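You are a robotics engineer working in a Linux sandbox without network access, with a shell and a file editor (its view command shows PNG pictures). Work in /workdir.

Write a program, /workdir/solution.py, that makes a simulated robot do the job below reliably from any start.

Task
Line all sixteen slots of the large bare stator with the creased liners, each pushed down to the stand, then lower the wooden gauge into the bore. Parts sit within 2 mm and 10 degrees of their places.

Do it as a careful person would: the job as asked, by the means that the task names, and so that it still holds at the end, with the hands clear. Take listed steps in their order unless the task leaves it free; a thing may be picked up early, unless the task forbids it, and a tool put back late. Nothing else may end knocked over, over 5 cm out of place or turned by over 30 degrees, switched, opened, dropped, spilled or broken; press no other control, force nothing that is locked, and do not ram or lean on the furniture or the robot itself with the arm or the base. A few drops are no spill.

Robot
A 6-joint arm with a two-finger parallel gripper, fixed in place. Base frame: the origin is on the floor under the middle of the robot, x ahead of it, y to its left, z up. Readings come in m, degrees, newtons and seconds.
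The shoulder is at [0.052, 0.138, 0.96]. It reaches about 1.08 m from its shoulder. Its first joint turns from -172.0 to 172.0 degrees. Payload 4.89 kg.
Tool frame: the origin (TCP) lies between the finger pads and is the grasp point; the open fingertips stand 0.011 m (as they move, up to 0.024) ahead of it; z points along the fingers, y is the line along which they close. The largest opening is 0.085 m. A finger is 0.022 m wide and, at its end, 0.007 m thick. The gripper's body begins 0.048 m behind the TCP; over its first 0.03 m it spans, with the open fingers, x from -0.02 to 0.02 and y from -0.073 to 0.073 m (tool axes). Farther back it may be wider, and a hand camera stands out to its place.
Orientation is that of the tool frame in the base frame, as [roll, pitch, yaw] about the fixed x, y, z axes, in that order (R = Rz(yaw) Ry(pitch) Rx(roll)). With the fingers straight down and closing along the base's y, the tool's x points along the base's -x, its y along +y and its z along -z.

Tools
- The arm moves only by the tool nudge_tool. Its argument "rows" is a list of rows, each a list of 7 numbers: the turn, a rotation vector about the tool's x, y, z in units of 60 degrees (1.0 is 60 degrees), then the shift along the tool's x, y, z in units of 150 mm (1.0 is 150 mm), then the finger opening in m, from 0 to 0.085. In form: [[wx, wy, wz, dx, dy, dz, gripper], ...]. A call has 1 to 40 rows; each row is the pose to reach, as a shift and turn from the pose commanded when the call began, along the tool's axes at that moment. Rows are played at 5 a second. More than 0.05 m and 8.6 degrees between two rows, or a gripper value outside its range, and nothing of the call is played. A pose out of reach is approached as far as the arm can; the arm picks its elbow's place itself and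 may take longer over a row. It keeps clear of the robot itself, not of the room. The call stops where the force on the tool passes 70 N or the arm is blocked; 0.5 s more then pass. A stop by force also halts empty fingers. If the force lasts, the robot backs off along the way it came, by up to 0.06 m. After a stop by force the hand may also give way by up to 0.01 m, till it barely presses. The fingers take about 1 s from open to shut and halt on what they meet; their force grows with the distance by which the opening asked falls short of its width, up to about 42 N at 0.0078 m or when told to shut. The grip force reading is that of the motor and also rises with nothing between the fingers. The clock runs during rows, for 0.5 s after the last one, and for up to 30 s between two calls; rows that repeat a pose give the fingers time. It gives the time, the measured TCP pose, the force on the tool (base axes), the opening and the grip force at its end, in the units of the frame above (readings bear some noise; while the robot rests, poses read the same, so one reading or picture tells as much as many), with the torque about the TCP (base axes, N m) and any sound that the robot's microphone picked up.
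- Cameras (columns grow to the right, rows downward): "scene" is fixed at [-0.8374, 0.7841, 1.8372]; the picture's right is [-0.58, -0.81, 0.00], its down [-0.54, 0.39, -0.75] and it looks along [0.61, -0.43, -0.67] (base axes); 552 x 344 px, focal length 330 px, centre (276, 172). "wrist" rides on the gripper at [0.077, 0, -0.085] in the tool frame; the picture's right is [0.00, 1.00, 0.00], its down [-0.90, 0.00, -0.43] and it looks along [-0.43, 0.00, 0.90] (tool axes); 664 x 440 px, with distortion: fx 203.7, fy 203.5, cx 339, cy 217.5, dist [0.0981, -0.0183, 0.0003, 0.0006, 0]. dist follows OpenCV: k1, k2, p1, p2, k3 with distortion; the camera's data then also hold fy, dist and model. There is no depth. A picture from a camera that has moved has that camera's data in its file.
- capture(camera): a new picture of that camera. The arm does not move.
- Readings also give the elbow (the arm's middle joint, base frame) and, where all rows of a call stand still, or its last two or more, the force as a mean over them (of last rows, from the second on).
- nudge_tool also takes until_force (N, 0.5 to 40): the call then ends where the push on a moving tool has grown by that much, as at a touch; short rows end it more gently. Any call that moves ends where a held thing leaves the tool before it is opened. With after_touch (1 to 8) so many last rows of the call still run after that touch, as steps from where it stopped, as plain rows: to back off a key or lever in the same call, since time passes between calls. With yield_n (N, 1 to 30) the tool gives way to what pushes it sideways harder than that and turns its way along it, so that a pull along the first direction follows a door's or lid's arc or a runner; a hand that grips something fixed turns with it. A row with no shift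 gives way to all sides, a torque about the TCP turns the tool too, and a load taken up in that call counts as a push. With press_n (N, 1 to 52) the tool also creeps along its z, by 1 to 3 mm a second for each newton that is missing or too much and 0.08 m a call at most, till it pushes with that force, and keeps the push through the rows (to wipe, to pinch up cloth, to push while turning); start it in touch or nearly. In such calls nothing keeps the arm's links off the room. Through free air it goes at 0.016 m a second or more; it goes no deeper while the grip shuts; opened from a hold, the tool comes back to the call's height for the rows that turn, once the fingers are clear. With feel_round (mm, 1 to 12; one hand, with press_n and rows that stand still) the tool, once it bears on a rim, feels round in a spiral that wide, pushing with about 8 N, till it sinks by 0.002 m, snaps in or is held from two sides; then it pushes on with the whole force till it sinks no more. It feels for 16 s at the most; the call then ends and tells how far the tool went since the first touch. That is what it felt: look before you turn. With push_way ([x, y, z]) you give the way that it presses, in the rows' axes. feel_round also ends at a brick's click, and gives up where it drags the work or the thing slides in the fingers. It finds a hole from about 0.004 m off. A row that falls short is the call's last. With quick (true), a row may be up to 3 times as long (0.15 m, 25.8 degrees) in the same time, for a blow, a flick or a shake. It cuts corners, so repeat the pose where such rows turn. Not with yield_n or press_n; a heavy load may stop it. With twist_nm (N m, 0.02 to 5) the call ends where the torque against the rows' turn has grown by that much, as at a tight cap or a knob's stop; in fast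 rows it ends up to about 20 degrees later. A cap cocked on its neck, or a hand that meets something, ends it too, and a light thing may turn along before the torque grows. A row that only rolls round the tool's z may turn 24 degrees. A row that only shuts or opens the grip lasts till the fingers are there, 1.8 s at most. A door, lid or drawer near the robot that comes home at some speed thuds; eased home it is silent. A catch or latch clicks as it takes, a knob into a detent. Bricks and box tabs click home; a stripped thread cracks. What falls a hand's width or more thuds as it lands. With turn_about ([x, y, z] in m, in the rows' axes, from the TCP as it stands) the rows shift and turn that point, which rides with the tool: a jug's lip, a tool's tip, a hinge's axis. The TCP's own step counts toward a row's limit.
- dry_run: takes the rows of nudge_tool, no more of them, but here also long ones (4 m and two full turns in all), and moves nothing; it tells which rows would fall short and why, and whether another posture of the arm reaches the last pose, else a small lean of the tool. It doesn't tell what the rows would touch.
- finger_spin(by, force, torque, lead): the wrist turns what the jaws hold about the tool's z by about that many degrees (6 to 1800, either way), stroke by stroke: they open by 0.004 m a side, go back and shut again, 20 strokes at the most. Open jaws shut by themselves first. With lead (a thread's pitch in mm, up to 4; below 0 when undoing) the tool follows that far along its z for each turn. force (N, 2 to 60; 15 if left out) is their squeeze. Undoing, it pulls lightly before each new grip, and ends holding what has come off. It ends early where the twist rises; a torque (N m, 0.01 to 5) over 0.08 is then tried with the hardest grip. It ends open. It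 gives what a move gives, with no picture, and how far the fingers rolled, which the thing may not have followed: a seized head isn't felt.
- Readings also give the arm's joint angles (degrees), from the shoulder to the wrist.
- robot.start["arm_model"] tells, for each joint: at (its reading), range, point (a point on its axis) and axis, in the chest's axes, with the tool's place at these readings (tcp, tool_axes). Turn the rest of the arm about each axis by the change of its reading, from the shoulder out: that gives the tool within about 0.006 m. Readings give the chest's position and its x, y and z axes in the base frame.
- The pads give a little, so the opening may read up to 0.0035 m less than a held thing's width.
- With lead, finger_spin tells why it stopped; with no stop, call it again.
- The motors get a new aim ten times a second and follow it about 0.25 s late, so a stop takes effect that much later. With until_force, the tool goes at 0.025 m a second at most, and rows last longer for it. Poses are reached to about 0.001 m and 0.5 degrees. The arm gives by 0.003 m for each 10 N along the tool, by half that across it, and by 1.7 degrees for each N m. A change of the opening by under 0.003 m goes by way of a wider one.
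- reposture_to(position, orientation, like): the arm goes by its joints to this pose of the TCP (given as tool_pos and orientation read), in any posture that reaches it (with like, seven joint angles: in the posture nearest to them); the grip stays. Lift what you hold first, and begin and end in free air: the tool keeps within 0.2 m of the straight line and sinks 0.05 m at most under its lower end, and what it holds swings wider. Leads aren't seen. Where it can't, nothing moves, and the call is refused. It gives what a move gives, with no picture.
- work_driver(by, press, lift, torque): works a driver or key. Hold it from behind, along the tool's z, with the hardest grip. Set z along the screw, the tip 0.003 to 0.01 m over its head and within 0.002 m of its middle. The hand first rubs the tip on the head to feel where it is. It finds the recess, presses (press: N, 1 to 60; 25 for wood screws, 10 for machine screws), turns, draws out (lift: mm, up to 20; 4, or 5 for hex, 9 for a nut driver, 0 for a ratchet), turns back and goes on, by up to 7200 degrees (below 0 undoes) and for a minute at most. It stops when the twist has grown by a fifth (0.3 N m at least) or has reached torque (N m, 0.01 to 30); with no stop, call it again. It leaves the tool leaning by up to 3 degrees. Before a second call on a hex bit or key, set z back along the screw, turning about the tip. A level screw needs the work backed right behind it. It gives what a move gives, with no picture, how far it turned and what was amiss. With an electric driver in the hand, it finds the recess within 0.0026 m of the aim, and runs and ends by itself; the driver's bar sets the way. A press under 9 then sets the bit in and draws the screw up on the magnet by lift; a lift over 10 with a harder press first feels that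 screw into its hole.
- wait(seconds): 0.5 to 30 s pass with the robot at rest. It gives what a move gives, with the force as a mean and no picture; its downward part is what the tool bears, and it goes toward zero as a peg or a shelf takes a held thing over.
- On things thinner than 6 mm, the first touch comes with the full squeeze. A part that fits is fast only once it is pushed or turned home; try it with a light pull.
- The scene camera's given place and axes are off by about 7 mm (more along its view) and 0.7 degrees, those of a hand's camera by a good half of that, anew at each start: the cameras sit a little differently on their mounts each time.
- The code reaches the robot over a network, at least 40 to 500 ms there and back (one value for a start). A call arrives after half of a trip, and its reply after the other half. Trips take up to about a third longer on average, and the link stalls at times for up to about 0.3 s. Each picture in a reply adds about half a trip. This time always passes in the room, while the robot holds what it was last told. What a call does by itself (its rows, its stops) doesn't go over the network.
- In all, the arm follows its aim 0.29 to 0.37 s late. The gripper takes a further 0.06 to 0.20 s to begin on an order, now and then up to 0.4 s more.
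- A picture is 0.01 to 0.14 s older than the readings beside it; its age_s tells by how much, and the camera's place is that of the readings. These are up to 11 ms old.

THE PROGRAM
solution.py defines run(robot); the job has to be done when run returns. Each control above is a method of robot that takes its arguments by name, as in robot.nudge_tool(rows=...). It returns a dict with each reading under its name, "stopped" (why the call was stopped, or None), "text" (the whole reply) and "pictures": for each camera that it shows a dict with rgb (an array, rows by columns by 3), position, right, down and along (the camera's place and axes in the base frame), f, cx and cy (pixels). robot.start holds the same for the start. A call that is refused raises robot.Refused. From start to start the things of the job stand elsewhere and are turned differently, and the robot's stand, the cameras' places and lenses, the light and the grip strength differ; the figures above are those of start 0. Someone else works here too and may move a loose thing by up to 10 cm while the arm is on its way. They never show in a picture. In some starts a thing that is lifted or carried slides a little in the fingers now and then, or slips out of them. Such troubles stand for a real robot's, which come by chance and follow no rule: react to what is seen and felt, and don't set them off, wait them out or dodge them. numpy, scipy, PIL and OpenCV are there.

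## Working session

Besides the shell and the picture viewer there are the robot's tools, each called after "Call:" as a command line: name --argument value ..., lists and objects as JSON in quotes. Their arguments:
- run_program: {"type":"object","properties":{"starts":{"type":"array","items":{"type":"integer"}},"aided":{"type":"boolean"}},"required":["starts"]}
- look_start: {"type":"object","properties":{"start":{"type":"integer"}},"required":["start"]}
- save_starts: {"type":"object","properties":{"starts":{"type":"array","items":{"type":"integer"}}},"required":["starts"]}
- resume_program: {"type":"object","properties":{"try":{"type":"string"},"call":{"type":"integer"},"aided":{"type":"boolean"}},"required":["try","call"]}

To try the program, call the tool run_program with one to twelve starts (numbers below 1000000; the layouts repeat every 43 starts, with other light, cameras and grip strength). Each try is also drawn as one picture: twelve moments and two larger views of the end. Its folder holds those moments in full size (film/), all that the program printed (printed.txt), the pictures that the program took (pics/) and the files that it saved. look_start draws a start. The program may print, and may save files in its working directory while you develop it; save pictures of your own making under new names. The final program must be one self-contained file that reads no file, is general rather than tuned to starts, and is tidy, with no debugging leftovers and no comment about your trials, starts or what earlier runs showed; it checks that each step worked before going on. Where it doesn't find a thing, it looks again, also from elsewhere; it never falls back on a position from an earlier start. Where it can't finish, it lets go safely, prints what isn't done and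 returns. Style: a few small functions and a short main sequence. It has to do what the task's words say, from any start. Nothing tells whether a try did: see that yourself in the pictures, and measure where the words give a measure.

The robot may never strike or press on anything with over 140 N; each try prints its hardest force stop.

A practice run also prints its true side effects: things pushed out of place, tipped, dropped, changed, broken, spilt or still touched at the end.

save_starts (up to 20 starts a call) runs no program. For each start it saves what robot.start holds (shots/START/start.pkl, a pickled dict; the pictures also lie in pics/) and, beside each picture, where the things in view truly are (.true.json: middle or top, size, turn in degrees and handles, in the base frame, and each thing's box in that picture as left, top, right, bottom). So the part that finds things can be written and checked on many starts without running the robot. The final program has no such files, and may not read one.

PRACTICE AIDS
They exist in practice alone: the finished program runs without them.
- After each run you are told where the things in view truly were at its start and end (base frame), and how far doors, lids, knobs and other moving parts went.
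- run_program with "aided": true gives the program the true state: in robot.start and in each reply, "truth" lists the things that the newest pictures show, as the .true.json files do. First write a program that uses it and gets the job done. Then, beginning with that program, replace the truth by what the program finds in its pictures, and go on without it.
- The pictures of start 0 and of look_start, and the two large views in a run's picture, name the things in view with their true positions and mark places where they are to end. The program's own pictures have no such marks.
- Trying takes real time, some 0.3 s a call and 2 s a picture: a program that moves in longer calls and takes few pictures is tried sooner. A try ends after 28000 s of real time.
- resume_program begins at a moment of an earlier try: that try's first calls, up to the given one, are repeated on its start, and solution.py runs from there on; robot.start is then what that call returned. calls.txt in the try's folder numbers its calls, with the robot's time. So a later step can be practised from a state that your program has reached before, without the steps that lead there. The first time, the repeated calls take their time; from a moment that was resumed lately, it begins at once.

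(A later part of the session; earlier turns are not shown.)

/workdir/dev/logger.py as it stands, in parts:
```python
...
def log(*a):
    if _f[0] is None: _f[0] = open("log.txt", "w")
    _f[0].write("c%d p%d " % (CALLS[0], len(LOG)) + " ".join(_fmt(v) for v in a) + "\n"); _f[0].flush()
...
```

```bash
cd /workdir; cat > dev/short.sh <<'E'
# condensed log
grep -v "calibrate\|LINED" runs/$1/log.txt | sed 's/ z\[0\. 0\. 1\.\]//; s/  */ /g' | cut -c1-${2:-175}
E
sh dev/short.sh 015_start26
```

```text
c23 p11 stator <[334.6 610.2 800.9] x[0.71 0.71 0. ]>
c113 p56 seen <[279. 610. 776.3] x[-1. 0.03 0. ]> 0.450
c113 p56 seen <[219.6 502.2 747.5] z[ 0.22 0.97 -0.03] x[ 0.97 -0.22 -0.05]> 0.702
c113 p56 seen <[247.1 397.7 750.4] z[ 0.99 0.1 -0.01] x[-0.08 0.75 -0.65]> 0.758
c113 p56 seen <[142.6 516.9 750.5] z[-0.06 1. -0.02] x[-0.28 -0.03 -0.96]> 0.741
c113 p56 seen <[150.7 565.5 751.3] z[-0.89 0.45 -0.02] x[ 0.15 0.26 -0.95]> 0.735
c113 p56 SURVEY 15 0
c113 p56 job <[267.4 741. 766.8] x[1. 0.05 0. ]> cost 0.093 kind None tool <[267.1 741. 800.8] z[-0. 0. -1.] x[-0.21 -0.98 0. ]>
c118 p58 closer 0.700 <[ 0.3 -0.4 1.1] x[ 1. -0.09 0. ]>
c121 p58 pick [-0.17 -0.22 1.46] width 19.900 19.338 24.600
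c125 p59 in hand 0.700 [-0.35 0.09 2.46] [-0.45 1.17 -0.43] w 19.900 <[ 0.1 -0. 35. ] z[-0.02 -0.01 -1. ] x[-0.25 -0.97 0.01]>
c127 p59 insert 0 [ -0.28 -0.15 -21.81] 22.000 [0.600 -1.700 0.800]
c131 p59 push True -0.067
c132 p59 job <[564.5 462.2 767.7] x[-0.91 -0.42 0. ]> cost 0.201 kind None tool <[564.5 462.2 801.7] z[-0. -0. -1.] x[ 0.42 -0.91 0. ]>
c136 p61 closer 0.653 <[ 0.1 -0.7 -1.6] x[ 1. -0.04 0. ]>
c139 p61 pick [0.02 0.15 1.18] width 19.900 19.500 24.500
c145 p62 in hand 0.548 [-0.91 -0.54 2.51] [-0.02 1.36 1.18] w 19.900 <[-0.6 -0.5 35.1] z[-0.02 -0. -1. ] x[ 0.02 1. -0. ]>
c147 p62 insert 0 [ -0.33 -0.59 -21.22] 22.000 [2.000 -2.900 1.300]
c151 p62 push True -0.141
c152 p62 job <[ 83.2 642.5 780.7] x[0.09 1. 0. ]> cost 0.222 kind None tool <[ 83.2 642.2 814.7] z[-0. 0. -1.] x[-0.99 -0.17 -0. ]>
c156 p64 closer 0.726 <[0.2 0.2 0.6] x[1. 0.01 0. ]>
c159 p64 pick [ 0.29 -0. -0.04] width 19.600 19.338 24.600
c163 p65 in hand 0.590 [-1.24 -0.6 2.99] [-0.7 1.33 3.86] w 19.600 <[-1.2 -0.2 37. ] z[-0.02 -0.01 -1. ] x[-0.19 0.98 -0.01]>
c165 p65 insert 0 [ 0.03 -0.28 -4.91] 22.000 [0.100 0.300 1.300]
c167 p66 in hand 0.584 [ 2.98 -0.26 1.53] [-0.1 -1.3 3.07] w 19.600 <[ 1.3 -0.1 32.6] z[ 0. -0.01 -1. ] x[-0.14 0.99 -0.01]>
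c169 p66 insert 0 [-0.08 -0.11 3.77] 21.460 [-0.400 0.100 0.800]
c171 p67 in hand 0.603 [-1.62 0.02 0.03] [0.13 0.69 0.11] w 19.600 <[-0. 0.1 35.4] z[-0.01 -0.01 -1. ] x[-0.14 0.99 -0.01]>
c173 p67 insert 1.300 [-0.25 1.56 0.99] 22.000 [0.000 -0.500 0.000]
c175 p68 in hand 0.609 [-0.97 -0.28 0.44] [-0.39 0.32 -0.54] w 19.600 <[-0.9 -0. 35.8] z[-0.02 -0.02 -1. ] x[-0.15 0.99 -0.01]>
c177 p68 insert -1.300 [-0.05 -1.57 0.58] 22.000 [0.000 -0.500 0.600]
c179 p69 in hand 0.609 [ 0.21 -0.49 0.37] [-0.12 -0.02 -0.64] w 19.600 <[-0.7 -0.3 35.8] z[-0.02 -0.02 -1. ] x[-0.16 0.99 -0.02]>
c181 p69 insert 2.600 [0.03 2.62 0.75] 22.000 [-0.300 0.200 1.200]
c183 p70 in hand 0.600 [-0.57 -0.22 1.17] [-0.1 0.18 -1.27] w 19.600 <[-1.2 -0. 36.7] z[-0.02 -0.02 -1. ] x[-0.18 0.98 -0.02]>
c185 p70 insert -2.600 [ 0.84 -2.17 -0.41] 22.000 [0.900 0.300 0.600]
c187 p71 in hand 0.587 [ 1.1 -0. 0.27] [ 0.45 -0.28 2.13] w 19.600 <[-0.2 -0. 35.5] z[-0.01 -0.01 -1. ] x[-0.14 0.99 -0.01]>
c190 p72 in hand 0.598 [-1.11 -0.49 0.78] [ 0.03 -0. -0.79] w 19.600 <[-1.3 -0.4 36.3] z[-0.01 -0.01 -1. ] x[-0.16 0.99 -0.01]>
c192 p72 put 0.005 <[472.5 345.1 764.9] x[-0.26 0.97 0. ]> tool <[470.5 345. 801.2] z[ 0.02 -0.01 -1. ] x[-0.91 -0.41 -0.01]> 1.843
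c198 p74 stood 0.718 <[0.1 0.1 2.8] x[ 0.99 -0.11 0. ]>
c198 p74 job <[421.1 467.3 780.6] x[ 0.99 -0.11 0. ]> cost 0.203 kind None tool <[420.8 467.4 814.6] z[-0. 0. -1.] x[-0.36 -0.93 0. ]>
c202 p76 closer 0.773 <[-0.5 -0.4 0.3] x[ 1. -0.05 0. ]>
c205 p76 pick [0.61 0.29 1.37] width 19.400 19.338 24.800
c209 p77 in hand 0.594 [ 0.49 -0.02 0.11] [-0.34 0.97 0.35] w 19.400 <[ 0.3 -0.2 32.7] z[-0.02 -0. -1. ] x[-0.27 -0.96 0.01]>
c211 p77 insert 0 [-0.14 -0.22 -4.07] 21.381 [-0.300 0.600 -2.000]
c213 p78 in hand 0.562 [3.22 0.11 1.51] [0.68 0.31 2.7 ] w 19.400 <[ 3.5 -0.2 29.1] z[-0.03 0.01 -1. ] x[-0.31 -0.95 0. ]>
c215 p78 insert 0 [1.23 0.64 5.3 ] 17.813 [-0.500 -0.100 1.000]
c217 p79 in hand 0.593 [-4.18 0.62 0.24] [-0.44 1.42 1.29] w 19.400 <[-0.1 0.6 33.6] z[-0.05 -0. -1. ] x[-0.33 -0.94 0.02]>
c219 p79 insert 1.300 [ -1.06 -1.02 -16.02] 21.911 [-0.700 0.400 -2.100]
c223 p79 push True 0.895
c224 p79 job <[197.7 553.9 766.5] x[-0.34 -0.94 0. ]> cost 0.143 kind None tool <[197.7 554.2 800.5] z[ 0. 0. -1.] x[-1. 0.08 -0. ]>
c229 p81 closer 0.721 <[-0.1 0.3 0.1] x[1. 0.03 0. ]>
c232 p81 pick [ 0.1 -0.25 1.34] width 19.800 19.338 24.900
c236 p82 in hand 0.712 [-0.65 0.13 1.95] [-0.12 1.62 0.71] w 19.800 <[-0.4 -0.1 34.4] z[-0.03 -0.01 -1. ] x[ 0.25 -0.97 -0. ]>
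c238 p82 insert 0 [ -0.51 0.36 -17.3 ] 22.000 [-0.300 -0.100 -1.700]
c242 p82 push True 0.187
c243 p82 job <[247.8 528.4 766.6] x[-0.76 0.65 0. ]> cost 0.090 kind None tool <[247.8 528.4 800.6] z[-0. 0. -1.] x[-0.65 -0.76 0. ]>
c247 p84 closer 0.731 <[ 0.3 -0.5 0.4] x[1. 0. 0.]>
c250 p84 pick [ 0.66 -1.21 0.93] width 19.500 19.500 24.900
c254 p85 in hand 0.562 [ 0.06 -0.43 0.76] [ 0.19 0.79 -3.09] w 19.500 <[-0.3 -0.4 33.7] z[-0.02 0. -1. ] x[-0.06 1. 0. ]>
c256 p85 insert 0 [ -0.4 0.08 -22.15] 22.000 [-0.900 0.100 -0.100]
c260 p85 push True 0.023
c261 p85 job <[472.4 345.2 767.7] x[-0.15 0.99 0. ]> cost 0.038 kind None tool <[472.5 344.9 801.7] z[-0. 0. -1.] x[-0.92 -0.4 -0. ]>
c265 p87 closer 0.714 <[ 0.1 0.1 -0.5] x[ 1. -0.01 0. ]>
c268 p87 pick [-0.71 -0.68 1.57] width 19.600 19.338 25.100
c272 p88 in hand 0.540 [-1.97 -0.48 3.1 ] [0.45 1.14 3.18] w 19.600 <[-0.9 -0.4 35.4] z[-0.02 0.01 -1. ] x[-0.21 0.98 0.01]>
c274 p88 insert 0 [-0.25 -1.08 -5.31] 22.000 [0.300 -1.000 -0.400]
c276 p89 in hand 0.521 [ 3.99 -0.32 1.29] [ 0.06 -1.55 -0.65] w 19.600 <[ 2.6 -0.1 30.4] z[ 0.01 0.01 -1. ] x[-0.22 0.98 0.01]>
c278 p89 insert 0 [0.25 1.14 3.84] 19.164 [-0.700 0.100 0.700]
c280 p90 in hand 0.553 [-1.76 -0.2 0.16] [ 0.27 -0.16 2.21] w 19.600 <[ 0.7 -0.1 33.4] z[ 0.01 0.01 -1. ] x[-0.18 0.98 0.01]>
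c282 p90 insert 1.300 [-0.56 0.76 -2.88] 22.000 [0.400 -0.200 0.500]
c284 p91 in hand 0.526 [ 1.33 -0.1 1.31] [-0.22 -1.09 2.01] w 19.600 <[ 1.8 0.1 30.8] z[ 0.03 0.01 -1. ] x[-0.15 0.99 0.01]>
c286 p91 insert -1.300 [-0.68 -1.34 3.95] 19.278 [0.000 -0.100 0.700]
c288 p92 in hand 0.549 [-1.55 -0.07 0.07] [-0.29 0.58 -2.25] w 19.600 <[ 0.4 0.2 33.8] z[ 0.02 0.01 -1. ] x[-0.18 0.98 0. ]>
c290 p92 insert 2.600 [-0.18 1.76 -3.24] 22.000 [-0.100 -0.500 -0.100]
c292 p93 in hand 0.528 [ 1.06 -0.81 1.48] [-0.58 -2.82 0.88] w 19.600 <[ 0.8 -0.5 31. ] z[ 0.07 -0.01 -1. ] x[-0.17 0.99 -0.02]>
c294 p93 insert -2.600 [ 0.55 -1.95 3.79] 18.968 [-0.600 0.700 -0.100]
c296 p94 in hand 0.559 [-2.3 -0.45 1.31] [0.29 1.45 0.15] w 19.600 <[-1.2 -0.4 35.3] z[ 0.04 -0. -1. ] x[-0.17 0.99 -0.01]>
c299 p95 in hand 0.614 [ 0.01 -0.21 0.17] [ 0.36 -0.74 -2.12] w 19.600 <[-1.5 -0.1 35.4] z[ 0.06 0.01 -1. ] x[-0.2 0.98 -0.01]>
c301 p95 put -0.866 <[472.5 345.1 764.9] x[-0.26 0.97 0. ]> tool <[473. 345.2 800.4] z[-0.05 -0.02 -1. ] x[-0.89 -0.45 0.06]> -1.393
c307 p97 stood 0.712 <[-0.7 0. 1.8] x[ 1. -0.07 0. ]>
c307 p97 job <[472.7 344.4 766.8] x[-0.19 0.98 0. ]> cost 0.098 kind None tool <[472.7 344.4 800.8] z[-0. 0. -1.] x[-0.98 -0.19 0. ]>
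c311 p99 closer 0.698 <[-0.1 0.1 0.2] x[1. 0.01 0. ]>
c314 p99 pick [0.29 0.05 0.47] width 19.700 19.500 24.600
c318 p100 in hand 0.572 [-2.11 -0.34 3.16] [ 0.42 1.43 -3.4 ] w 19.700 <[-2.1 -0.4 36.6] z[-0.02 0.01 -1. ] x[-0.06 1. 0.01]>
c320 p100 insert 0 [ -0.52 -0.72 -14.86] 22.000 [-0.400 -0.400 -3.000]
c324 p100 push True 0.160
c325 p100 job <[275.5 462.5 766.8] x[-0.52 -0.85 0. ]> cost 0.201 kind None tool <[275.6 462.7 800.8] z[ 0. 0. -1.] x[-0.69 0.72 0. ]>
c329 p102 closer 0.697 <[-0.3 -0.6 0.7] x[ 1. -0.04 0. ]>
c332 p102 pick [ 0.78 -0.06 1.06] width 19.700 19.338 24.600
c337 p103 in hand 0.560 [1.25 0.28 0.36] [-0.2 0.19 2.34] w 19.700 <[ 0.7 0.1 33.3] z[-0.01 -0.01 -1. ] x[-0.3 -0.95 0.01]>
c339 p103 insert 0 [ -0.3 -0.71 -21.42] 22.000 [1.400 0.100 -0.100]
c343 p103 push True -0.208
c344 p103 job <[235.6 478.1 766.4] x[1. 0.02 0. ]> cost 0.213 kind None tool <[235.4 478. 800.4] z[-0. -0. -1.] x[ 0.28 -0.96 -0. ]>
c348 p105 closer 0.720 <[ 0.8 -0. 0.3] x[1. 0.03 0. ]>
c351 p105 pick [-0. -0.91 -0.58] width 19.500 19.338 25.000
c355 p106 in hand 0.630 [-2.68 -0.33 2.86] [0.03 1.96 0.42] w 19.500 <[-2.1 -0.6 37.3] z[-0.03 -0. -1. ] x[ 0.25 -0.97 -0.01]>
c357 p106 insert 0 [ 0.52 0.85 -5.55] 22.000 [0.100 0.700 0.800]
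c359 p107 in hand 0.592 [ 4.02 -0.49 1.32] [-0.34 -1.56 -7.56] w 19.500 <[ 1.3 -0.6 32. ] z[-0. -0.01 -1. ] x[ 0.38 -0.93 0.01]>
c361 p107 insert 0 [-0.26 0.25 4.06] 20.903 [0.400 -0.200 -0.300]
c363 p108 in hand 0.602 [-1.81 -0.2 -1.38] [-0.01 0.56 -0.67] w 19.500 <[-0.3 -0.3 33.7] z[-0.01 -0.01 -1. ] x[ 0.39 -0.92 0. ]>
c365 p108 insert 1.300 [ 0.65 -0.68 -2.59] 22.000 [1.600 0.600 -0.500]
c367 p109 in hand 0.595 [ 1.73 -0.41 2.68] [-0.06 -0.5 1.04] w 19.500 <[ 1.2 -0.5 32.8] z[-0.01 -0.01 -1. ] x[ 0.37 -0.93 0.01]>
c369 p109 insert -1.300 [-1.03 0.73 3.39] 21.654 [-0.400 0.300 0.200]
c371 p110 in hand 0.611 [-2.39 0.4 -0.25] [0.43 0.44 1.2 ] w 19.500 <[-1. 0.1 34.9] z[-0.01 -0. -1. ] x[ 0.35 -0.94 -0. ]>
c373 p110 insert 2.600 [ 1.27 -2.14 1.38] 22.000 [0.500 0.300 1.300]
c375 p111 in hand 0.607 [0.25 0.33 0.2 ] [0.08 0.52 3.38] w 19.500 <[-0.6 0.1 35.5] z[-0.02 0. -1. ] x[ 0.3 -0.95 -0.01]>
c377 p111 insert -2.600 [-0.91 0.96 0.66] 22.000 [-0.100 -0.200 0.400]
c379 p112 in hand 0.603 [-0.25 -0.53 0.14] [-0.46 -0.13 -0.67] w 19.500 <[-0.9 -0.6 35.3] z[-0.02 -0.01 -1. ] x[ 0.31 -0.95 0. ]>
c382 p113 in hand 0.568 [-0.1 -0.3 0.73] [-0.09 -0.71 2.62] w 19.500 <[-1.2 -0.5 36. ] z[-0.01 -0.01 -1. ] x[ 0.26 -0.96 0.01]>
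c384 p113 put 0.299 <[472.5 345.1 764.9] x[-0. -1. 0.]> tool <[470.9 345.5 800.9] z[ 0.01 -0.01 -1. ] x[-0.96 -0.26 -0.01]> 10.508
c390 p115 stood 0.723 <[-1.2 0.4 0.6] x[ 1. -0.01 0. ]>
c390 p115 job <[472.9 346.3 765.5] x[-0.01 -1. 0. ]> cost 0.078 kind None tool <[473. 346.5 799.5] z[ 0. 0. -1.] x[-0.96 0.27 0. ]>
c394 p117 closer 0.683 <[ 0.6 -0.2 0. ] x[ 1. -0.04 0. ]>
c397 p117 pick [-0.74 0.64 0.57] width 19.600 19.338 25.000
c401 p118 in hand 0.607 [-2.56 -0.33 4.44] [1.32 1.47 0.93] w 19.600 <[-2.3 -1. 37.8] z[-0.02 0.02 -1. ] x[-0.28 -0.96 -0.02]>
c403 p118 insert 0 [ 0.12 0.77 -3.31] 22.000 [0.100 -0.300 0.100]
c405 p119 in hand 0.592 [ 2.62 -0.98 0.49] [ 0.14 -0.77 -0.42] w 19.600 <[-0. -1.3 33.9] z[-0.01 0.03 -1. ] x[-0.27 -0.96 -0.02]>
c407 p119 insert 0 [ 0.04 -0.59 -0.02] 22.000 [0.800 -0.100 0.100]
c409 p120 in hand 0.590 [ 0.07 -0.83 1.76] [ 0.02 -0.13 -0.74] w 19.600 <[ 0. -1.1 34.6] z[-0.01 0.03 -1. ] x[-0.26 -0.97 -0.02]>
c411 p120 insert 1.300 [-0.81 -1.05 -0.56] 22.000 [0.900 0.500 -0.300]
c413 p121 in hand 0.580 [-0.06 -0.63 1.71] [ 0.36 0.37 -1.15] w 19.600 <[ 0.1 -1. 34.8] z[-0.01 0.03 -1. ] x[-0.24 -0.97 -0.03]>
c415 p121 insert -1.300 [ 1.29 0.88 -22.01] 22.000 [0.700 -0.300 0.300]
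c419 p121 push True 0.124
c420 p121 job <[183.1 462.2 766.3] x[-0.11 -0.99 0. ]> cost 0.150 kind None tool <[183.1 462.4 800.3] z[-0. 0. -1.] x[-0.99 -0.15 -0. ]>
c424 p123 closer 0.709 <[-0.2 0.2 -0.1] x[1. 0.02 0. ]>
c427 p123 pick [-0.31 -0.28 1.8 ] width 19.600 19.338 25.000
c431 p124 in hand 0.578 [-0.32 -0.24 0.51] [-0.57 1.23 3.22] w 19.600 <[ 0.4 -0.3 32.7] z[-0.02 -0.01 -1. ] x[ 0.2 -0.98 0.01]>
c433 p124 insert 0 [-0.12 -0.41 -3.41] 21.332 [0.400 0.900 -0.200]
c435 p125 in hand 0.564 [ 2.36 -0.26 1.77] [-0.06 -0.51 -1.67] w 19.600 <[ 2.6 -0.5 30.1] z[-0.01 -0.01 -1. ] x[ 0.23 -0.97 0.01]>
c437 p125 insert 0 [0.87 0.55 3.3 ] 18.807 [0.600 0.500 0.900]
c439 p126 in hand 0.566 [-1.51 -0.01 0.14] [-0.21 0.61 0.53] w 19.600 <[ 1.3 -0.2 32.5] z[-0.03 -0.01 -1. ] x[ 0.22 -0.97 0.01]>
c441 p126 insert 1.300 [ 0.19 -1.45 -5. ] 21.014 [0.100 0.300 -2.300]
c443 p127 in hand 0.536 [1.92 0.05 2.76] [-0.37 -1.22 -0.83] w 19.600 <[ 2.8 -0.1 29.3] z[-0. -0.02 -1. ] x[ 0.24 -0.97 0.02]>
c445 p127 insert -1.300 [-0.1 0.74 4.6 ] 18.017 [0.100 -0.600 -0.100]
c447 p128 in hand 0.569 [-2.3 0.25 -0.01] [0.15 2.69 0.69] w 19.600 <[ 1.3 -0. 32.7] z[-0.05 -0.02 -1. ] x[ 0.23 -0.97 0.01]>
c449 p128 insert 2.600 [-0.08 -3.56 -4.45] 20.862 [-0.800 -0.500 -0.300]
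c451 p129 in hand 0.527 [ 2.4 -0.01 1.86] [-0.26 -4.25 1.08] w 19.600 <[ 2.5 -0.1 29.3] z[ 0.02 -0.02 -1. ] x[ 0.21 -0.98 0.03]>
c453 p129 insert -2.600 [-0. 2.53 4.27] 17.656 [-0.200 0.500 0.400]
c455 p130 in hand 0.549 [-1.34 0.3 -0.03] [ 0.37 3.37 -0.72] w 19.600 <[ 2.2 -0. 32.4] z[-0.04 -0.02 -1. ] x[ 0.22 -0.98 0.01]>
c458 p131 in hand 0.557 [-1.96 0.15 2.04] [ 0.56 -3.26 -0.74] w 19.600 <[-0.8 -0.2 34.5] z[ 0.02 -0.01 -1. ] x[ 0.23 -0.97 0.01]>
c460 p131 put -0.865 <[472.5 345.1 764.9] x[ 0.26 -0.97 0. ]> tool <[472.3 345.5 799.5] z[-0.02 -0.02 -1. ] x[-0.88 -0.48 0.02]> -2.694
c466 p133 stood 0.736 <[0.6 0.4 0.2] x[ 1. -0.01 0. ]>
c466 p133 job <[473.1 344.5 765.1] x[ 0.25 -0.97 0. ]> cost 0.108 kind None tool <[472.9 344.7 799.1] z[-0. 0. -1.] x[-0.87 -0.49 -0. ]>
c470 p135 closer 0.733 <[-0.1 -0.1 -0.3] x[1. 0. 0.]>
c473 p135 pick [0.15 0.63 0.72] width 19.500 19.338 24.500
c477 p136 in hand 0.573 [-0.17 -0.08 0.26] [0.13 1.7 3.09] w 19.500 <[ 0.2 -0.3 33.4] z[-0.03 0. -1. ] x[ 0.21 -0.98 -0.01]>
c479 p136 insert 0 [ 0.28 -0.33 -4.45] 22.000 [1.400 2.000 0.100]
c481 p137 in hand 0.561 [ 2.27 -0.04 1.62] [-0.53 -0.15 -2.82] w 19.500 <[ 2.3 -0.1 29.6] z[-0.03 -0.01 -1. ] x[ 0.25 -0.97 -0. ]>
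c483 p137 insert 0 [ 0.18 -0.12 3.12] 18.311 [-0.200 0.600 1.200]
c485 p138 in hand 0.570 [-1.14 -0.14 0.13] [-0.21 0.5 -1.14] w 19.500 <[ 1.4 -0.3 31.8] z[-0.04 -0.01 -1. ] x[ 0.27 -0.96 -0. ]>
c487 p138 insert 1.300 [ 0.41 -0.93 -19.78] 20.341 [-1.000 0.400 2.300]
c491 p138 push True 0.006
c492 p138 job <[412. 323.6 766.9] x[ 0.83 -0.56 0. ]> cost 0.156 kind None tool <[412. 323.6 800.9] z[-0. 0. -1.] x[-0.56 -0.83 0. ]>
c496 p140 closer 0.744 <[-0. -0.1 0.5] x[ 1. -0.03 0. ]>
c499 p140 pick [-0.26 -0.08 1.1 ] width 19.500 19.500 24.700
c503 p141 in hand 0.570 [-1.54 -0.88 3.57] [-0.7 1.38 -0.26] w 19.500 <[-1. -0.7 36.4] z[-0.02 -0.01 -1. ] x[ 0.01 -1. 0.01]>
c505 p141 insert 0 [ 0.12 0.46 -21.74] 22.000 [0.000 -1.200 -0.300]
c509 p141 push True 0.060
c510 p141 job <[291.5 319.2 766.7] x[-0.75 -0.66 0. ]> cost 0.186 kind None tool <[291.5 319.2 800.7] z[ 0. 0. -1.] x[-0.66 0.75 0. ]>
c514 p143 closer 0.685 <[-0.4 -0.1 0. ] x[1. 0.03 0. ]>
c517 p143 pick [-1.17 1.18 0.89] width 19.400 19.500 25.300
c521 p144 in hand 0.615 [-1.43 -0.07 3.22] [0.22 1.2 1.74] w 19.400 <[ 0.1 -0.2 36.3] z[-0.02 0. -1. ] x[-0.03 -1. 0. ]>
c523 p144 insert 0 [-1.91 -0.18 -1.52] 22.000 [-0.100 0.900 0.300]
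c525 p145 in hand 0.621 [ 0.54 -0.07 1.41] [ 0.2 -0.4 1.2] w 19.400 <[ 0.4 -0.2 35.2] z[-0.01 0. -1. ] x[-0.05 -1. -0. ]>
c527 p145 insert 0 [ 0.4 0.61 -9.22] 22.000 [1.300 0.000 -3.200]
c529 p146 in hand 0.522 [ 8.65 -0.44 1.82] [ 0.51 5.87 -0.05] w 19.400 <[10. -0.6 26.7] z[-0.12 0.01 -0.99] x[-0.05 -1. -0.01]>
c530 p146 insert 1.300 [-0.16 -1.89 7.74] 15.291 [-0.300 0.600 0.000]
c532 p147 in hand 0.578 [-9.18 -0.4 1.41] [-0.3 -5.67 0.6 ] w 19.400 <[-0.3 -0.4 35.9] z[-0.02 0.01 -1. ] x[-0.06 -1. -0.01]>
c534 p147 insert -1.300 [ 0.47 1.15 -6.11] 22.000 [0.800 1.000 -0.600]
< truncated lines 170-176 >
... <[472.5 345.1 764.9] x[ 0.5 -0.87 0. ]> tool <[472.6 345.7 799.7] z[ 0.02 -0. -1. ] x[-0.88 -0.47 -0.02]> -2.041
c555 p153 stood 0.721 <[0.8 1.1 0.1] x[ 1. -0. 0.]>
c555 p153 job <[473.9 344.9 765. ] x[ 0.5 -0.87 0. ]> cost 0.081 kind None tool <[473.8 345.1 799. ] z[-0. 0. -1.] x[-0.97 -0.26 0. ]>
c559 p155 closer 0.707 <[ 0.4 -0.1 0.3] x[ 1. -0.03 0. ]>
c562 p155 pick [-0.53 0.96 0.56] width 19.800 19.338 24.900
c566 p156 in hand 0.576 [-2.37 -0.44 3.61] [-0.2 1.13 -0.81] w 19.800 <[-1.4 -0.6 36.9] z[-0.02 0. -1. ] x[-0.25 -0.97 0. ]>
c568 p156 insert 0 [-1.56 -1.03 -2.81] 22.000 [-0.700 0.900 -0.200]
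c570 p157 in hand 0.555 [ 2.12 -0.73 1.8 ] [-0.26 -0.25 -0.12] w 19.800 <[ 0.5 -0.9 34.9] z[-0.02 -0. -1. ] x[-0.24 -0.97 0.01]>
c572 p157 insert 0 [ 0.63 0.71 -22.34] 22.000 [-0.300 -0.200 0.500]
c576 p157 push True 0.039
c577 p157 job <[247.1 397.7 750.4] z[-0.99 -0.1 0.01] x[-0.08 0.75 -0.65]> cost 5.080 kind 24 tool <[225. 395.7 773.7] z[ 0.37 0.02 -0.93] x[-0.92 -0.1 -0.37]>
c584 p159 closer 0.760 <[ 0.6 -0.2 0.3] z[0.01 0.01 1. ] x[ 1. -0.01 -0.01]>
c587 p159 pick [0.12 0.75 1.68] width 18.200 18.118 25.100
c592 p160 in hand 0.575 [ 1.35 -0.37 -0.41] [ 0.93 1.41 -2.46] w 18.200 <[-10.6 -0.5 28. ] z[ 0.92 0.01 -0.39] x[0.24 0.78 0.57]>
c594 p160 put 2.003 <[472.5 345.1 764.9] x[-0.71 -0.71 0. ]> tool <[469.7 366.5 785.7] z[ 0.1 -0.91 -0.39] x[ 0.05 -0.39 0.92]> -26.045
c602 p162 stood 0.735 <[-0.5 1.4 -0.6] x[0.98 0.19 0. ]>
c602 p162 job <[473.9 344.4 764.3] x[-0.56 -0.83 0. ]> cost 0.175 kind None tool <[474.1 344.6 798.3] z[ 0. 0. -1.] x[-0.65 0.76 0. ]>
c606 p164 closer 0.661 <[0.6 0.2 0.3] x[ 1. -0.06 0. ]>
c609 p164 pick [-0.15 0.64 0.84] width 19.500 19.338 24.700
c613 p165 in hand 0.550 [-2.26 -0.68 2.82] [-0.53 2.41 -4.56] w 19.500 <[-1.3 -0.7 36. ] z[-0.04 -0.01 -1. ] x[-0.18 -0.98 0.02]>
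c615 p165 insert 0 [ 0.52 1.43 -14.86] 22.000 [1.100 0.100 -2.000]
c619 p165 push True 0.422
c620 p165 job <[219.6 502.2 747.5] z[-0.22 -0.97 0.03] x[ 0.97 -0.22 -0.05]> cost 6.118 kind 24 tool <[216.3 480.9 776.3] z[ 0.03 0.35 -0.94] x[-0.22 -0.91 -0.35]>
c627 p167 closer 0.733 <[ 0.3 -0.3 -0.2] z[ 0.01 -0.03 1. ] x[ 1. 0.03 -0.01]>
c630 p167 reply: stopped in row 3: the held thing left the tool; the commanded pose is now the measured one | []
c630 p167 LOST something slipped out of the fingers
c723 p212 seen <[231.6 511.7 747.7] z[0.45 0.89 0.01] x[-0.88 0.45 0.18]> 0.755
c723 p212 seen <[150.7 565.4 750.9] z[ 0.9 -0.44 0.01] x[ 0.13 0.25 -0.96]> 0.752
c723 p212 seen <[142.5 517. 750.4] z[-0.06 1. -0. ] x[-0.28 -0.02 -0.96]> 0.742
c723 p212 SURVEY 4 12
c723 p212 job <[ 47.2 562.2 765.9] x[ 0.92 -0.38 0. ]> cost 0.069 kind None tool <[ 47. 562.3 799.9] z[-0. 0. -1.] x[-0.61 -0.79 0. ]>
c727 p214 closer 0.754 <[-0.6 -0.1 0.7] x[ 1. -0.03 0. ]>
c730 p214 pick [ 0.23 -0.03 0.06] width 19.500 19.338 25.000
c734 p215 in hand 0.585 [-0.7 0.16 0.37] [ 0.36 1.08 -2.78] w 19.500 <[-0.6 -0.1 34.3] z[-0.02 0. -1. ] x[-0.21 -0.98 0. ]>
c736 p215 insert 0 [ 0.21 -0.13 -3.61] 22.000 [0.300 0.600 1.400]
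c738 p216 in hand 0.564 [ 2.44 -0.29 1.53] [-0.3 -0.26 1.54] w 19.500 <[ 1.7 -0.4 31.2] z[-0.01 -0. -1. ] x[-0.24 -0.97 0.01]>
c740 p216 insert 0 [-0.32 -0.56 3.93] 20.081 [0.200 0.300 0.700]
c742 p217 in hand 0.588 [-1.9 0.27 -0.08] [0.16 1.13 0.72] w 19.500 <[ 0.2 -0. 34.1] z[-0.03 0. -1. ] x[-0.25 -0.97 0.01]>
c744 p217 insert 1.300 [ -0.27 -1.09 -14.86] 22.000 [0.100 0.000 -3.200]
c748 p217 push True 0.087
c749 p217 job <[231.6 511.7 747.7] z[-0.45 -0.89 -0.01] x[-0.88 0.45 0.18]> cost 5.283 kind 24 tool <[219.8 488. 772.8] z[ 0.17 0.34 -0.92] x[-0.42 -0.82 -0.38]>
c756 p219 closer 0.750 <[0.1 0.4 0. ] z[-0. 0.01 1. ] x[1. 0.03 0. ]>
c759 p219 pick [1. 0.65 1.42] width 18.600 19.536 24.800
c762 p219 reply: stopped in row 7: the held thing left the tool; the commanded pose is now the measured one | []
c762 p219 LOST something slipped out of the fingers
c854 p264 seen <[150.5 565.2 750.7] z[ 0.89 -0.45 0.04] x[ 0.16 0.24 -0.96]> 0.717
c854 p264 seen <[142.8 517.1 751. ] z[-0.06 1. -0.01] x[-0.26 -0.02 -0.96]> 0.748
c854 p264 SURVEY 3 13
c854 p264 job <[200.5 558. 766.5] x[0.53 0.85 0. ]> cost 0.131 kind None tool <[200.3 557.8 800.5] z[-0. -0. -1.] x[ 0.68 -0.73 0. ]>
c859 p266 closer 0.752 <[-0. -0.1 0.6] x[1. 0. 0.]>
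c862 p266 pick [-0.16 -0.42 0.61] width 19.800 19.338 24.900
c866 p267 in hand 0.518 [-2.71 -0.64 3.12] [-0.35 1.97 -3.76] w 19.800 <[-1.8 -0.7 36.5] z[-0.03 -0. -1. ] x[-0.2 -0.98 0.01]>
c868 p267 insert 0 [ 0.19 0.73 -5.01] 22.000 [0.500 -1.000 0.500]
c870 p268 in hand 0.523 [ 6.21 -0.29 0.25] [1.01 5.97 0.57] w 19.800 <[ 5.8 -0.8 30.8] z[-0.14 0.01 -0.99] x[-0.21 -0.98 0.01]>
c872 p268 insert 0 [-0.15 -0.92 4.13] 18.900 [0.200 0.900 0.100]
c874 p269 in hand 0.508 [-3.65 -0.47 -0.03] [ 0.02 -2.07 -0.55] w 19.800 <[ 1.9 -0.7 34.1] z[-0.1 0.01 -0.99] x[-0.2 -0.98 0.01]>
c876 p269 insert 1.300 [-0.54 -1.54 0.75] 21.835 [-0.700 -1.200 0.200]
c878 p270 in hand 0.502 [-0.16 -0.83 0.87] [ 0.25 0.26 -1.33] w 19.800 <[ 1.8 -1.1 34.9] z[-0.11 0.02 -0.99] x[-0.17 -0.98 -0. ]>
c880 p270 insert -1.300 [0.55 1.86 0.42] 22.000 [0.100 0.100 0.600]
c882 p271 in hand 0.513 [ 0.5 -0.48 -0.06] [0.18 1.56 0.16] w 19.800 <[ 2.7 -0.7 34. ] z[-0.13 0.02 -0.99] x[-0.18 -0.98 0. ]>
c884 p271 insert 2.600 [ 0.06 -2.65 0.69] 21.236 [-0.100 0.200 1.100]
c886 p272 in hand 0.532 [ 0.3 -0.32 -0.01] [-0.49 -0.08 -0.19] w 19.800 <[ 3. -0.3 34.1] z[-0.13 0.01 -0.99] x[-0.17 -0.98 0.01]>
c888 p272 insert -2.600 [0.45 2.48 1.33] 22.000 [0.000 0.200 0.900]
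c890 p273 in hand 0.524 [ 0.13 -0.41 0.06] [0.2 2.06 0.19] w 19.800 <[ 3.8 -0.6 34. ] z[-0.17 0.02 -0.99] x[-0.18 -0.98 0.01]>
c894 p274 in hand 0.528 [-8.62 -0.62 -0.36] [1.39 0.58 1.72] w 19.800 <[-4.6 -1.3 33.6] z[-0.18 0.04 -0.98] x[-0.21 -0.98 -0. ]>
c896 p274 put 3.254 <[218. 493.5 764.9] x[ 0.87 -0.5 0. ]> tool <[211. 485.6 797.1] z[ 0.09 0.16 -0.98] x[-0.66 -0.73 -0.18]> 8.963
c902 p276 stood 0.754 <[-1.9 1.3 2.5] x[1. 0.05 0. ]>
c902 p276 job <[217. 495.6 767.4] x[ 0.89 -0.46 0. ]> cost 0.020 kind None tool <[217. 495.6 801.4] z[-0. 0. -1.] x[-0.46 -0.89 0. ]>
c906 p278 closer 0.751 <[ 0. -0.2 0.2] x[1. 0.01 0. ]>
c909 p278 pick [ 0.17 -0.14 1.03] width 19.600 19.500 24.800
c913 p279 in hand 0.554 [-1.41 -0.49 2.93] [-0.95 1.26 1.31] w 19.600 <[-1.1 -0.2 35.8] z[-0.03 -0.02 -1. ] x[-0.02 -1. 0.02]>
c915 p279 insert 0 [ 0.03 0.17 -22.28] 22.000 [-0.900 0.500 0.000]
c919 p279 push True 0.198
c920 p279 job <[142.8 517.1 751. ] z[ 0.06 -1. 0.01] x[-0.26 -0.02 -0.96]> cost 5.587 kind 24 tool <[145.4 496.2 771.6] z[-0.11 0.36 -0.93] x[ 0.02 -0.93 -0.36]>
c927 p281 closer 0.774 <[ 0.6 -0.1 -0.2] z[0.02 0. 1. ] x[ 1. -0.04 -0.02]>
c930 p281 pick [ 0.94 -0.5 0.16] width 13.400 13.404 25.300
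c935 p282 in hand 0.587 [-2.52 -0.31 2.84] [0.48 1.53 3.71] w 13.400 <[-15.2 -0.7 29.9] z[ 0.92 0.01 -0.4 ] x[0.4 0.1 0.91]>
c937 p282 put -2.382 <[196.7 472.3 764.9] x[ 0.26 -0.97 0. ]> tool <[188.6 492. 790.8] z[ 0.33 -0.86 -0.4 ] x[ 0.15 -0.37 0.92]> -16.357
c944 p284 stood 0.719 <[-1.9 1.6 0.5] x[0.99 0.12 0. ]>
c944 p284 job <[197.8 474.6 765.4] x[ 0.37 -0.93 0. ]> cost 0.105 kind None tool <[197.6 474.7 799.4] z[-0. 0. -1.] x[-0.8 -0.6 -0. ]>
c948 p286 closer 0.711 <[ 0.2 0.1 -0.1] x[ 1. -0.01 0. ]>
c951 p286 pick [-0.46 -0.45 0.23] width 19.600 19.338 24.900
c955 p287 in hand 0.562 [-2.05 -0.5 2.93] [-1.18 1.16 -0.27] w 19.600 <[-1.2 -0.4 36.7] z[-0.02 -0.02 -1. ] x[ 0.26 -0.96 0.01]>
c957 p287 insert 0 [-0.41 0.99 -6.76] 22.000 [0.300 -0.200 -0.500]
c959 p288 in hand 0.519 [ 6.83 -0.28 1.25] [ 1.42 6.31 -1.95] w 19.600 <[ 7. -0.8 30.2] z[-0.13 0.01 -0.99] x[ 0.29 -0.95 -0.04]>
c961 p288 insert 0 [ 0.45 -0.33 3.5 ] 18.602 [0.100 0.500 1.700]
c963 p289 in hand 0.520 [-2.52 -0.12 -0.05] [0.45 1.7 0.62] w 19.600 <[ 5.3 -0.5 32.4] z[-0.16 0.01 -0.99] x[ 0.28 -0.96 -0.06]>
c965 p289 insert 1.300 [-0.16 -1.25 1.22] 20.051 [-0.700 1.500 0.500]
c967 p290 in hand 0.528 [-0.15 -0.24 -0. ] [-0.36 -0.13 0.69] w 19.600 <[ 5.2 -0.4 32.9] z[-0.16 0.01 -0.99] x[ 0.27 -0.96 -0.05]>
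c969 p290 insert -1.300 [-0.18 1.04 1.01] 20.960 [1.000 0.200 0.100]
c971 p291 in hand 0.540 [-1.98 -0.5 1.68] [-0.96 -5.29 -1.58] w 19.600 <[ 1.5 -0.4 34.7] z[-0.07 -0.01 -1. ] x[ 0.3 -0.95 -0.01]>
c973 p291 insert 2.600 [ 0.77 -2.33 -7.69] 22.000 [0.100 0.500 -1.600]
c975 p292 in hand 0.499 [ 4.93 -0.09 0.19] [ 0.18 -4.18 -2.14] w 19.600 <[ 5.1 -0.3 26.5] z[ 0.01 -0.01 -1. ] x[ 0.34 -0.94 0.01]>
c976 p292 insert -2.600 [-0.73 1.3 7.71] 15.275 [0.600 0.200 0.900]
c978 p293 in hand 0.525 [-2.86 0.11 -0.24] [ 0.25 4.3 -1.33] w 19.600 <[ 3.5 -0.1 32.6] z[-0.07 -0. -1. ] x[ 0.36 -0.93 -0.02]>
c981 p294 in hand 0.492 [-0.98 0.15 -0.35] [ 1.11 -4.11 1.37] w 19.600 <[ 1.3 -0.4 32.4] z[ 0. 0.02 -1. ] x[ 0.34 -0.94 -0.02]>
c983 p294 put 1.764 <[218. 493.5 764.9] x[ 0.5 -0.87 0. ]> tool <[219. 494.5 797.3] z[-0.02 0.01 -1. ] x[-0.65 -0.76 0. ]> 7.126
c989 p296 stood 0.717 <[-0.7 1. 2.4] x[1. 0.04 0. ]>
c989 p296 job <[218.4 494.6 767.3] x[ 0.54 -0.84 0. ]> cost 0.073 kind None tool <[218.4 494.6 801.3] z[-0. 0. -1.] x[-0.84 -0.54 0. ]>
c993 p298 closer 0.712 <[-0.1 -0.4 -0.5] x[ 1. -0.03 0. ]>
c996 p298 pick [0.38 1.03 1.49] width 19.400 19.500 24.800
c1000 p299 in hand 0.562 [-1.4 -0.24 2.75] [-0.76 1.36 1.51] w 19.400 <[-1.2 -0. 35.2] z[-0.03 -0.01 -1. ] x[-0.02 -1. 0.01]>
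c1002 p299 insert 0 [ 0.31 0.38 -15.11] 22.000 [0.500 1.200 -3.000]
c1006 p299 push True 0.222
c1007 p299 job <[150.5 565.2 750.7] z[ 0.89 -0.45 0.04] x[ 0.16 0.24 -0.96]> cost 7.894 kind 24 tool <[172. 551.5 776.9] z[-0.26 0.25 -0.93] x[ 0.86 -0.39 -0.34]>
c1015 p301 closer 0.740 <[ 0.4 0.2 -0.3] z[ 0.02 -0.01 1. ] x[ 1. 0.01 -0.02]>
c1018 p301 pick [ 0.18 -0.33 -0.02] width 11.300 13.404 24.400
c1023 p302 in hand 0.467 [-0.25 -0.21 2.3 ] [ 0.08 1.7 -6.25] w 10.700 <[-14.8 -0.1 35.9] z[ 0.92 0. -0.4 ] x[ 0.4 -0.07 0.91]>
c1025 p302 put -0.287 <[196.7 472.3 764.9] x[ 0.5 -0.87 0. ]> tool <[184.8 496.4 792.9] z[ 0.41 -0.82 -0.4 ] x[ 0.18 -0.36 0.92]> -18.386
c1032 p304 stood 0.722 <[-2.8 1.5 1.3] x[1. 0.04 0. ]>
c1032 p304 job <[196.7 475.4 766.3] x[ 0.53 -0.85 0. ]> cost 0.036 kind None tool <[196.5 475.6 800.3] z[-0. 0. -1.] x[-0.68 -0.73 -0. ]>
c1036 p306 closer 0.719 <[-0. -0.2 -0.4] x[1. 0. 0.]>
c1039 p306 pick [0.12 0.15 1.22] width 19.700 19.338 24.600
c1043 p307 in hand 0.549 [ 0.26 -0.12 0.36] [0.19 0.83 1.1 ] w 19.700 <[ 0.5 -0.4 33. ] z[-0.02 0. -1. ] x[ 0.24 -0.97 -0.01]>
c1045 p307 insert 0 [ 0.23 -0.42 -4.26] 21.808 [0.000 0.000 0.200]
c1047 p308 in hand 0.523 [ 2.15 -0.48 1.61] [-0.22 -0.25 -0.08] w 19.700 <[ 2.5 -0.7 29.4] z[-0.01 -0. -1. ] x[ 0.24 -0.97 -0. ]>
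c1049 p308 insert 0 [-1.39 0.43 4.24] 18.273 [0.300 1.500 0.700]
c1051 p309 in hand 0.559 [-2.26 -0.16 0.12] [0.18 1.13 2.16] w 19.700 <[ 0.6 -0.4 32.7] z[-0.03 0. -1. ] x[ 0.2 -0.98 -0.01]>
c1053 p309 insert 1.300 [ 1.07 -1.66 0.77] 21.296 [0.000 -0.400 0.200]
c1055 p310 in hand 0.554 [-0.02 -0.25 0.1 ] [-0.12 -0.59 0.79] w 19.700 <[ 0.4 -0.4 32.6] z[-0.02 0. -1. ] x[ 0.19 -0.98 -0. ]>
c1057 p310 insert -1.300 [-0.07 1.59 1.15] 21.411 [0.300 0.500 0.100]
c1059 p311 in hand 0.552 [ 0.1 -0.25 0.13] [-0.09 0.02 -0.95] w 19.700 <[ 0.5 -0.4 32.9] z[-0.02 -0. -1. ] x[ 0.21 -0.98 -0. ]>
c1061 p311 insert 2.600 [ 0.23 -2.54 0.9 ] 21.561 [0.100 -0.100 -0.200]
c1063 p312 in hand 0.560 [-0. -0.13 0.03] [ 0.05 -0.31 -0.16] w 19.700 <[ 0.4 -0.3 32.9] z[-0.02 -0. -1. ] x[ 0.21 -0.98 -0. ]>
c1065 p312 insert -2.600 [-1.27 2.14 0.71] 21.720 [0.100 0.100 0.300]
c1067 p313 in hand 0.549 [ 0.87 -0.21 -0.2 ] [-0.53 1.56 -0.15] w 19.700 <[ 1.8 -0.2 32.3] z[-0.04 -0.01 -1. ] x[ 0.21 -0.98 -0. ]>
c1070 p314 in hand 0.530 [-1.2 0.26 0.41] [ 1.14 -0.94 -0.03] w 19.700 <[ 0.3 -0.3 32.7] z[-0.03 0.01 -1. ] x[ 0.21 -0.98 -0.02]>
c1072 p314 put 1.040 <[218. 493.5 764.9] x[ 0.71 -0.71 0. ]> tool <[217.7 492.9 797.7] z[ 0.01 0.03 -1. ] x[-0.54 -0.84 -0.03]> -0.321
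c1078 p316 stood 0.714 <[-0.4 0.4 1.7] x[ 0.99 -0.14 0. ]>
c1078 p316 job <[217.9 494.1 766.6] x[ 0.6 -0.8 0. ]> cost 0.127 kind None tool <[217.8 494.3 800.6] z[-0. 0. -1.] x[-0.93 -0.38 0. ]>
c1082 p318 closer 0.698 <[-0.4 -0. 0.4] x[ 1. -0.03 0. ]>
c1085 p318 pick [ 0.85 0.23 -0.26] width 19.500 19.338 24.200
c1089 p319 in hand 0.510 [ 0.19 -0.24 0.95] [ 0.03 0.85 -2.49] w 19.500 <[-0.5 -0.5 35.1] z[-0.01 0. -1. ] x[-0.22 -0.98 0. ]>
c1091 p319 insert 0 [-0.05 -0.85 -2.53] 22.000 [-0.600 0.000 0.100]
c1093 p320 in hand 0.487 [ 0.79 -0.55 1.48] [-0.15 0.03 -0.05] w 19.500 <[ 0.2 -0.7 33.1] z[-0.01 -0. -1. ] x[-0.21 -0.98 0. ]>
c1095 p320 insert 0 [-0.31 0.76 3.11] 21.924 [-0.600 0.300 0.100]
c1097 p321 in hand 0.499 [-1.94 -0.13 1.34] [ 0.05 1.34 -0.66] w 19.500 <[-1.2 -0.3 36.5] z[-0.04 0. -1. ] x[-0.2 -0.98 0.01]>
c1099 p321 insert 1.300 [-0.73 -2.44 -0.08] 22.000 [0.100 -0.500 0.400]
c1101 p322 in hand 0.502 [-0.44 -0.56 1.6 ] [ 0.09 -0.54 0.05] w 19.500 <[-1.9 -0.8 37.1] z[-0.03 0. -1. ] x[-0.2 -0.98 0. ]>
c1103 p322 insert -1.300 [ 0.59 2.53 -0.83] 22.000 [1.200 1.100 -0.100]
c1105 p323 in hand 0.516 [ 1.14 -0.31 0.29] [-0.16 0.8 -0.1 ] w 19.500 <[-0.5 -0.4 35.5] z[-0.04 -0. -1. ] x[-0.2 -0.98 0.01]>
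c1107 p323 insert 2.600 [-0.38 -2.86 1.2 ] 22.000 [-0.700 0.400 1.100]
c1109 p324 in hand 0.514 [-1.52 -0.08 1.24] [ 0.32 -0.61 0.29] w 19.500 <[-2.2 -0.4 37.1] z[-0.03 0.01 -1. ] x[-0.21 -0.98 0. ]>
c1111 p324 insert -2.600 [ 0.07 2.43 -0.88] 22.000 [0.100 -0.300 0.400]
c1113 p325 in hand 0.505 [ 1.15 -0.1 1.1 ] [ 0.03 0.7 -1.5 ] w 19.500 <[-0.9 -0.3 36.2] z[-0.04 0.01 -1. ] x[-0.18 -0.98 0. ]>
c1116 p326 in hand 0.631 [-2.46 -0.22 3.36] [1. 0. 4.64] w 19.500 <[-3.4 -0.8 39.6] z[-0.04 0.02 -1. ] x[-0.26 -0.97 -0.01]>
c1118 p326 put -2.717 <[218. 493.5 764.9] x[1. 0. 0.]> tool <[216.7 488.6 804.3] z[-0.01 0.05 -1. ] x[-0.26 -0.96 -0.04]> -18.810
c1124 p328 stood 0.720 <[-1.2 -2. 1.9] x[ 1. -0.04 0. ]>
c1124 p328 job <[216.7 491.5 766.8] x[ 1. -0.04 0. ]> cost 0.122 kind None tool <[216.5 491.5 800.8] z[-0. -0. -1.] x[ 0.22 -0.97 -0. ]>
c1128 p330 closer 0.762 <[ 0.4 -0. -0.3] x[1. 0.06 0. ]>
c1131 p330 pick [-0.15 -0.77 0.5 ] width 19.700 19.338 24.700
c1135 p331 in hand 0.508 [-0.42 -0.24 -0.24] [-0.61 1.2 0.61] w 19.700 <[-0. -0.3 33.2] z[-0.02 -0.01 -1. ] x[ 0.25 -0.97 0. ]>
c1137 p331 insert 0 [-0.54 0.2 1.93] 21.897 [-0.400 1.200 0.300]
c1139 p332 in hand 0.552 [-0.89 -0.33 0.23] [-0.53 0.07 1.42] w 19.700 <[-0.9 -0.4 34.3] z[-0.02 -0.02 -1. ] x[ 0.23 -0.97 0.01]>
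c1141 p332 insert 0 [ 0.06 -0.01 -22.32] 22.000 [-2.400 2.700 0.000]
c1145 p332 push True 0.041
c1155 p336 rise 0.670 -2.262
c1155 p336 CHECK [-0.18 -0.43 -0.56 -0.58 -0.03 0.14 -0.29 -0.47 -1.99 -0.57 -0.55 -1. -0.98 -2.26 -0.67 -0.29]
c1155 p336 gauge <[516.2 530.7 739.9] x[1. 0. 0.]> 0.540
c1164 p340 gauge closer <[516.1 530.6 739.9] x[1. 0. 0.]> 0.603
c1167 p340 gauge grip 0.027 <[-0.8 0. 75. ] z[ 0. -0. -1.] x[-0.78 -0.62 -0. ]>
c1171 p341 gauge in hand 0.501 <[-0.3 -0.7 0.7] x[ 1. -0. -0.]>
c1174 p341 gauge insert [0.24 0.12 0.1 ] [-0.400 -0.600 1.100]
c1186 p345 cpu 154.851
```

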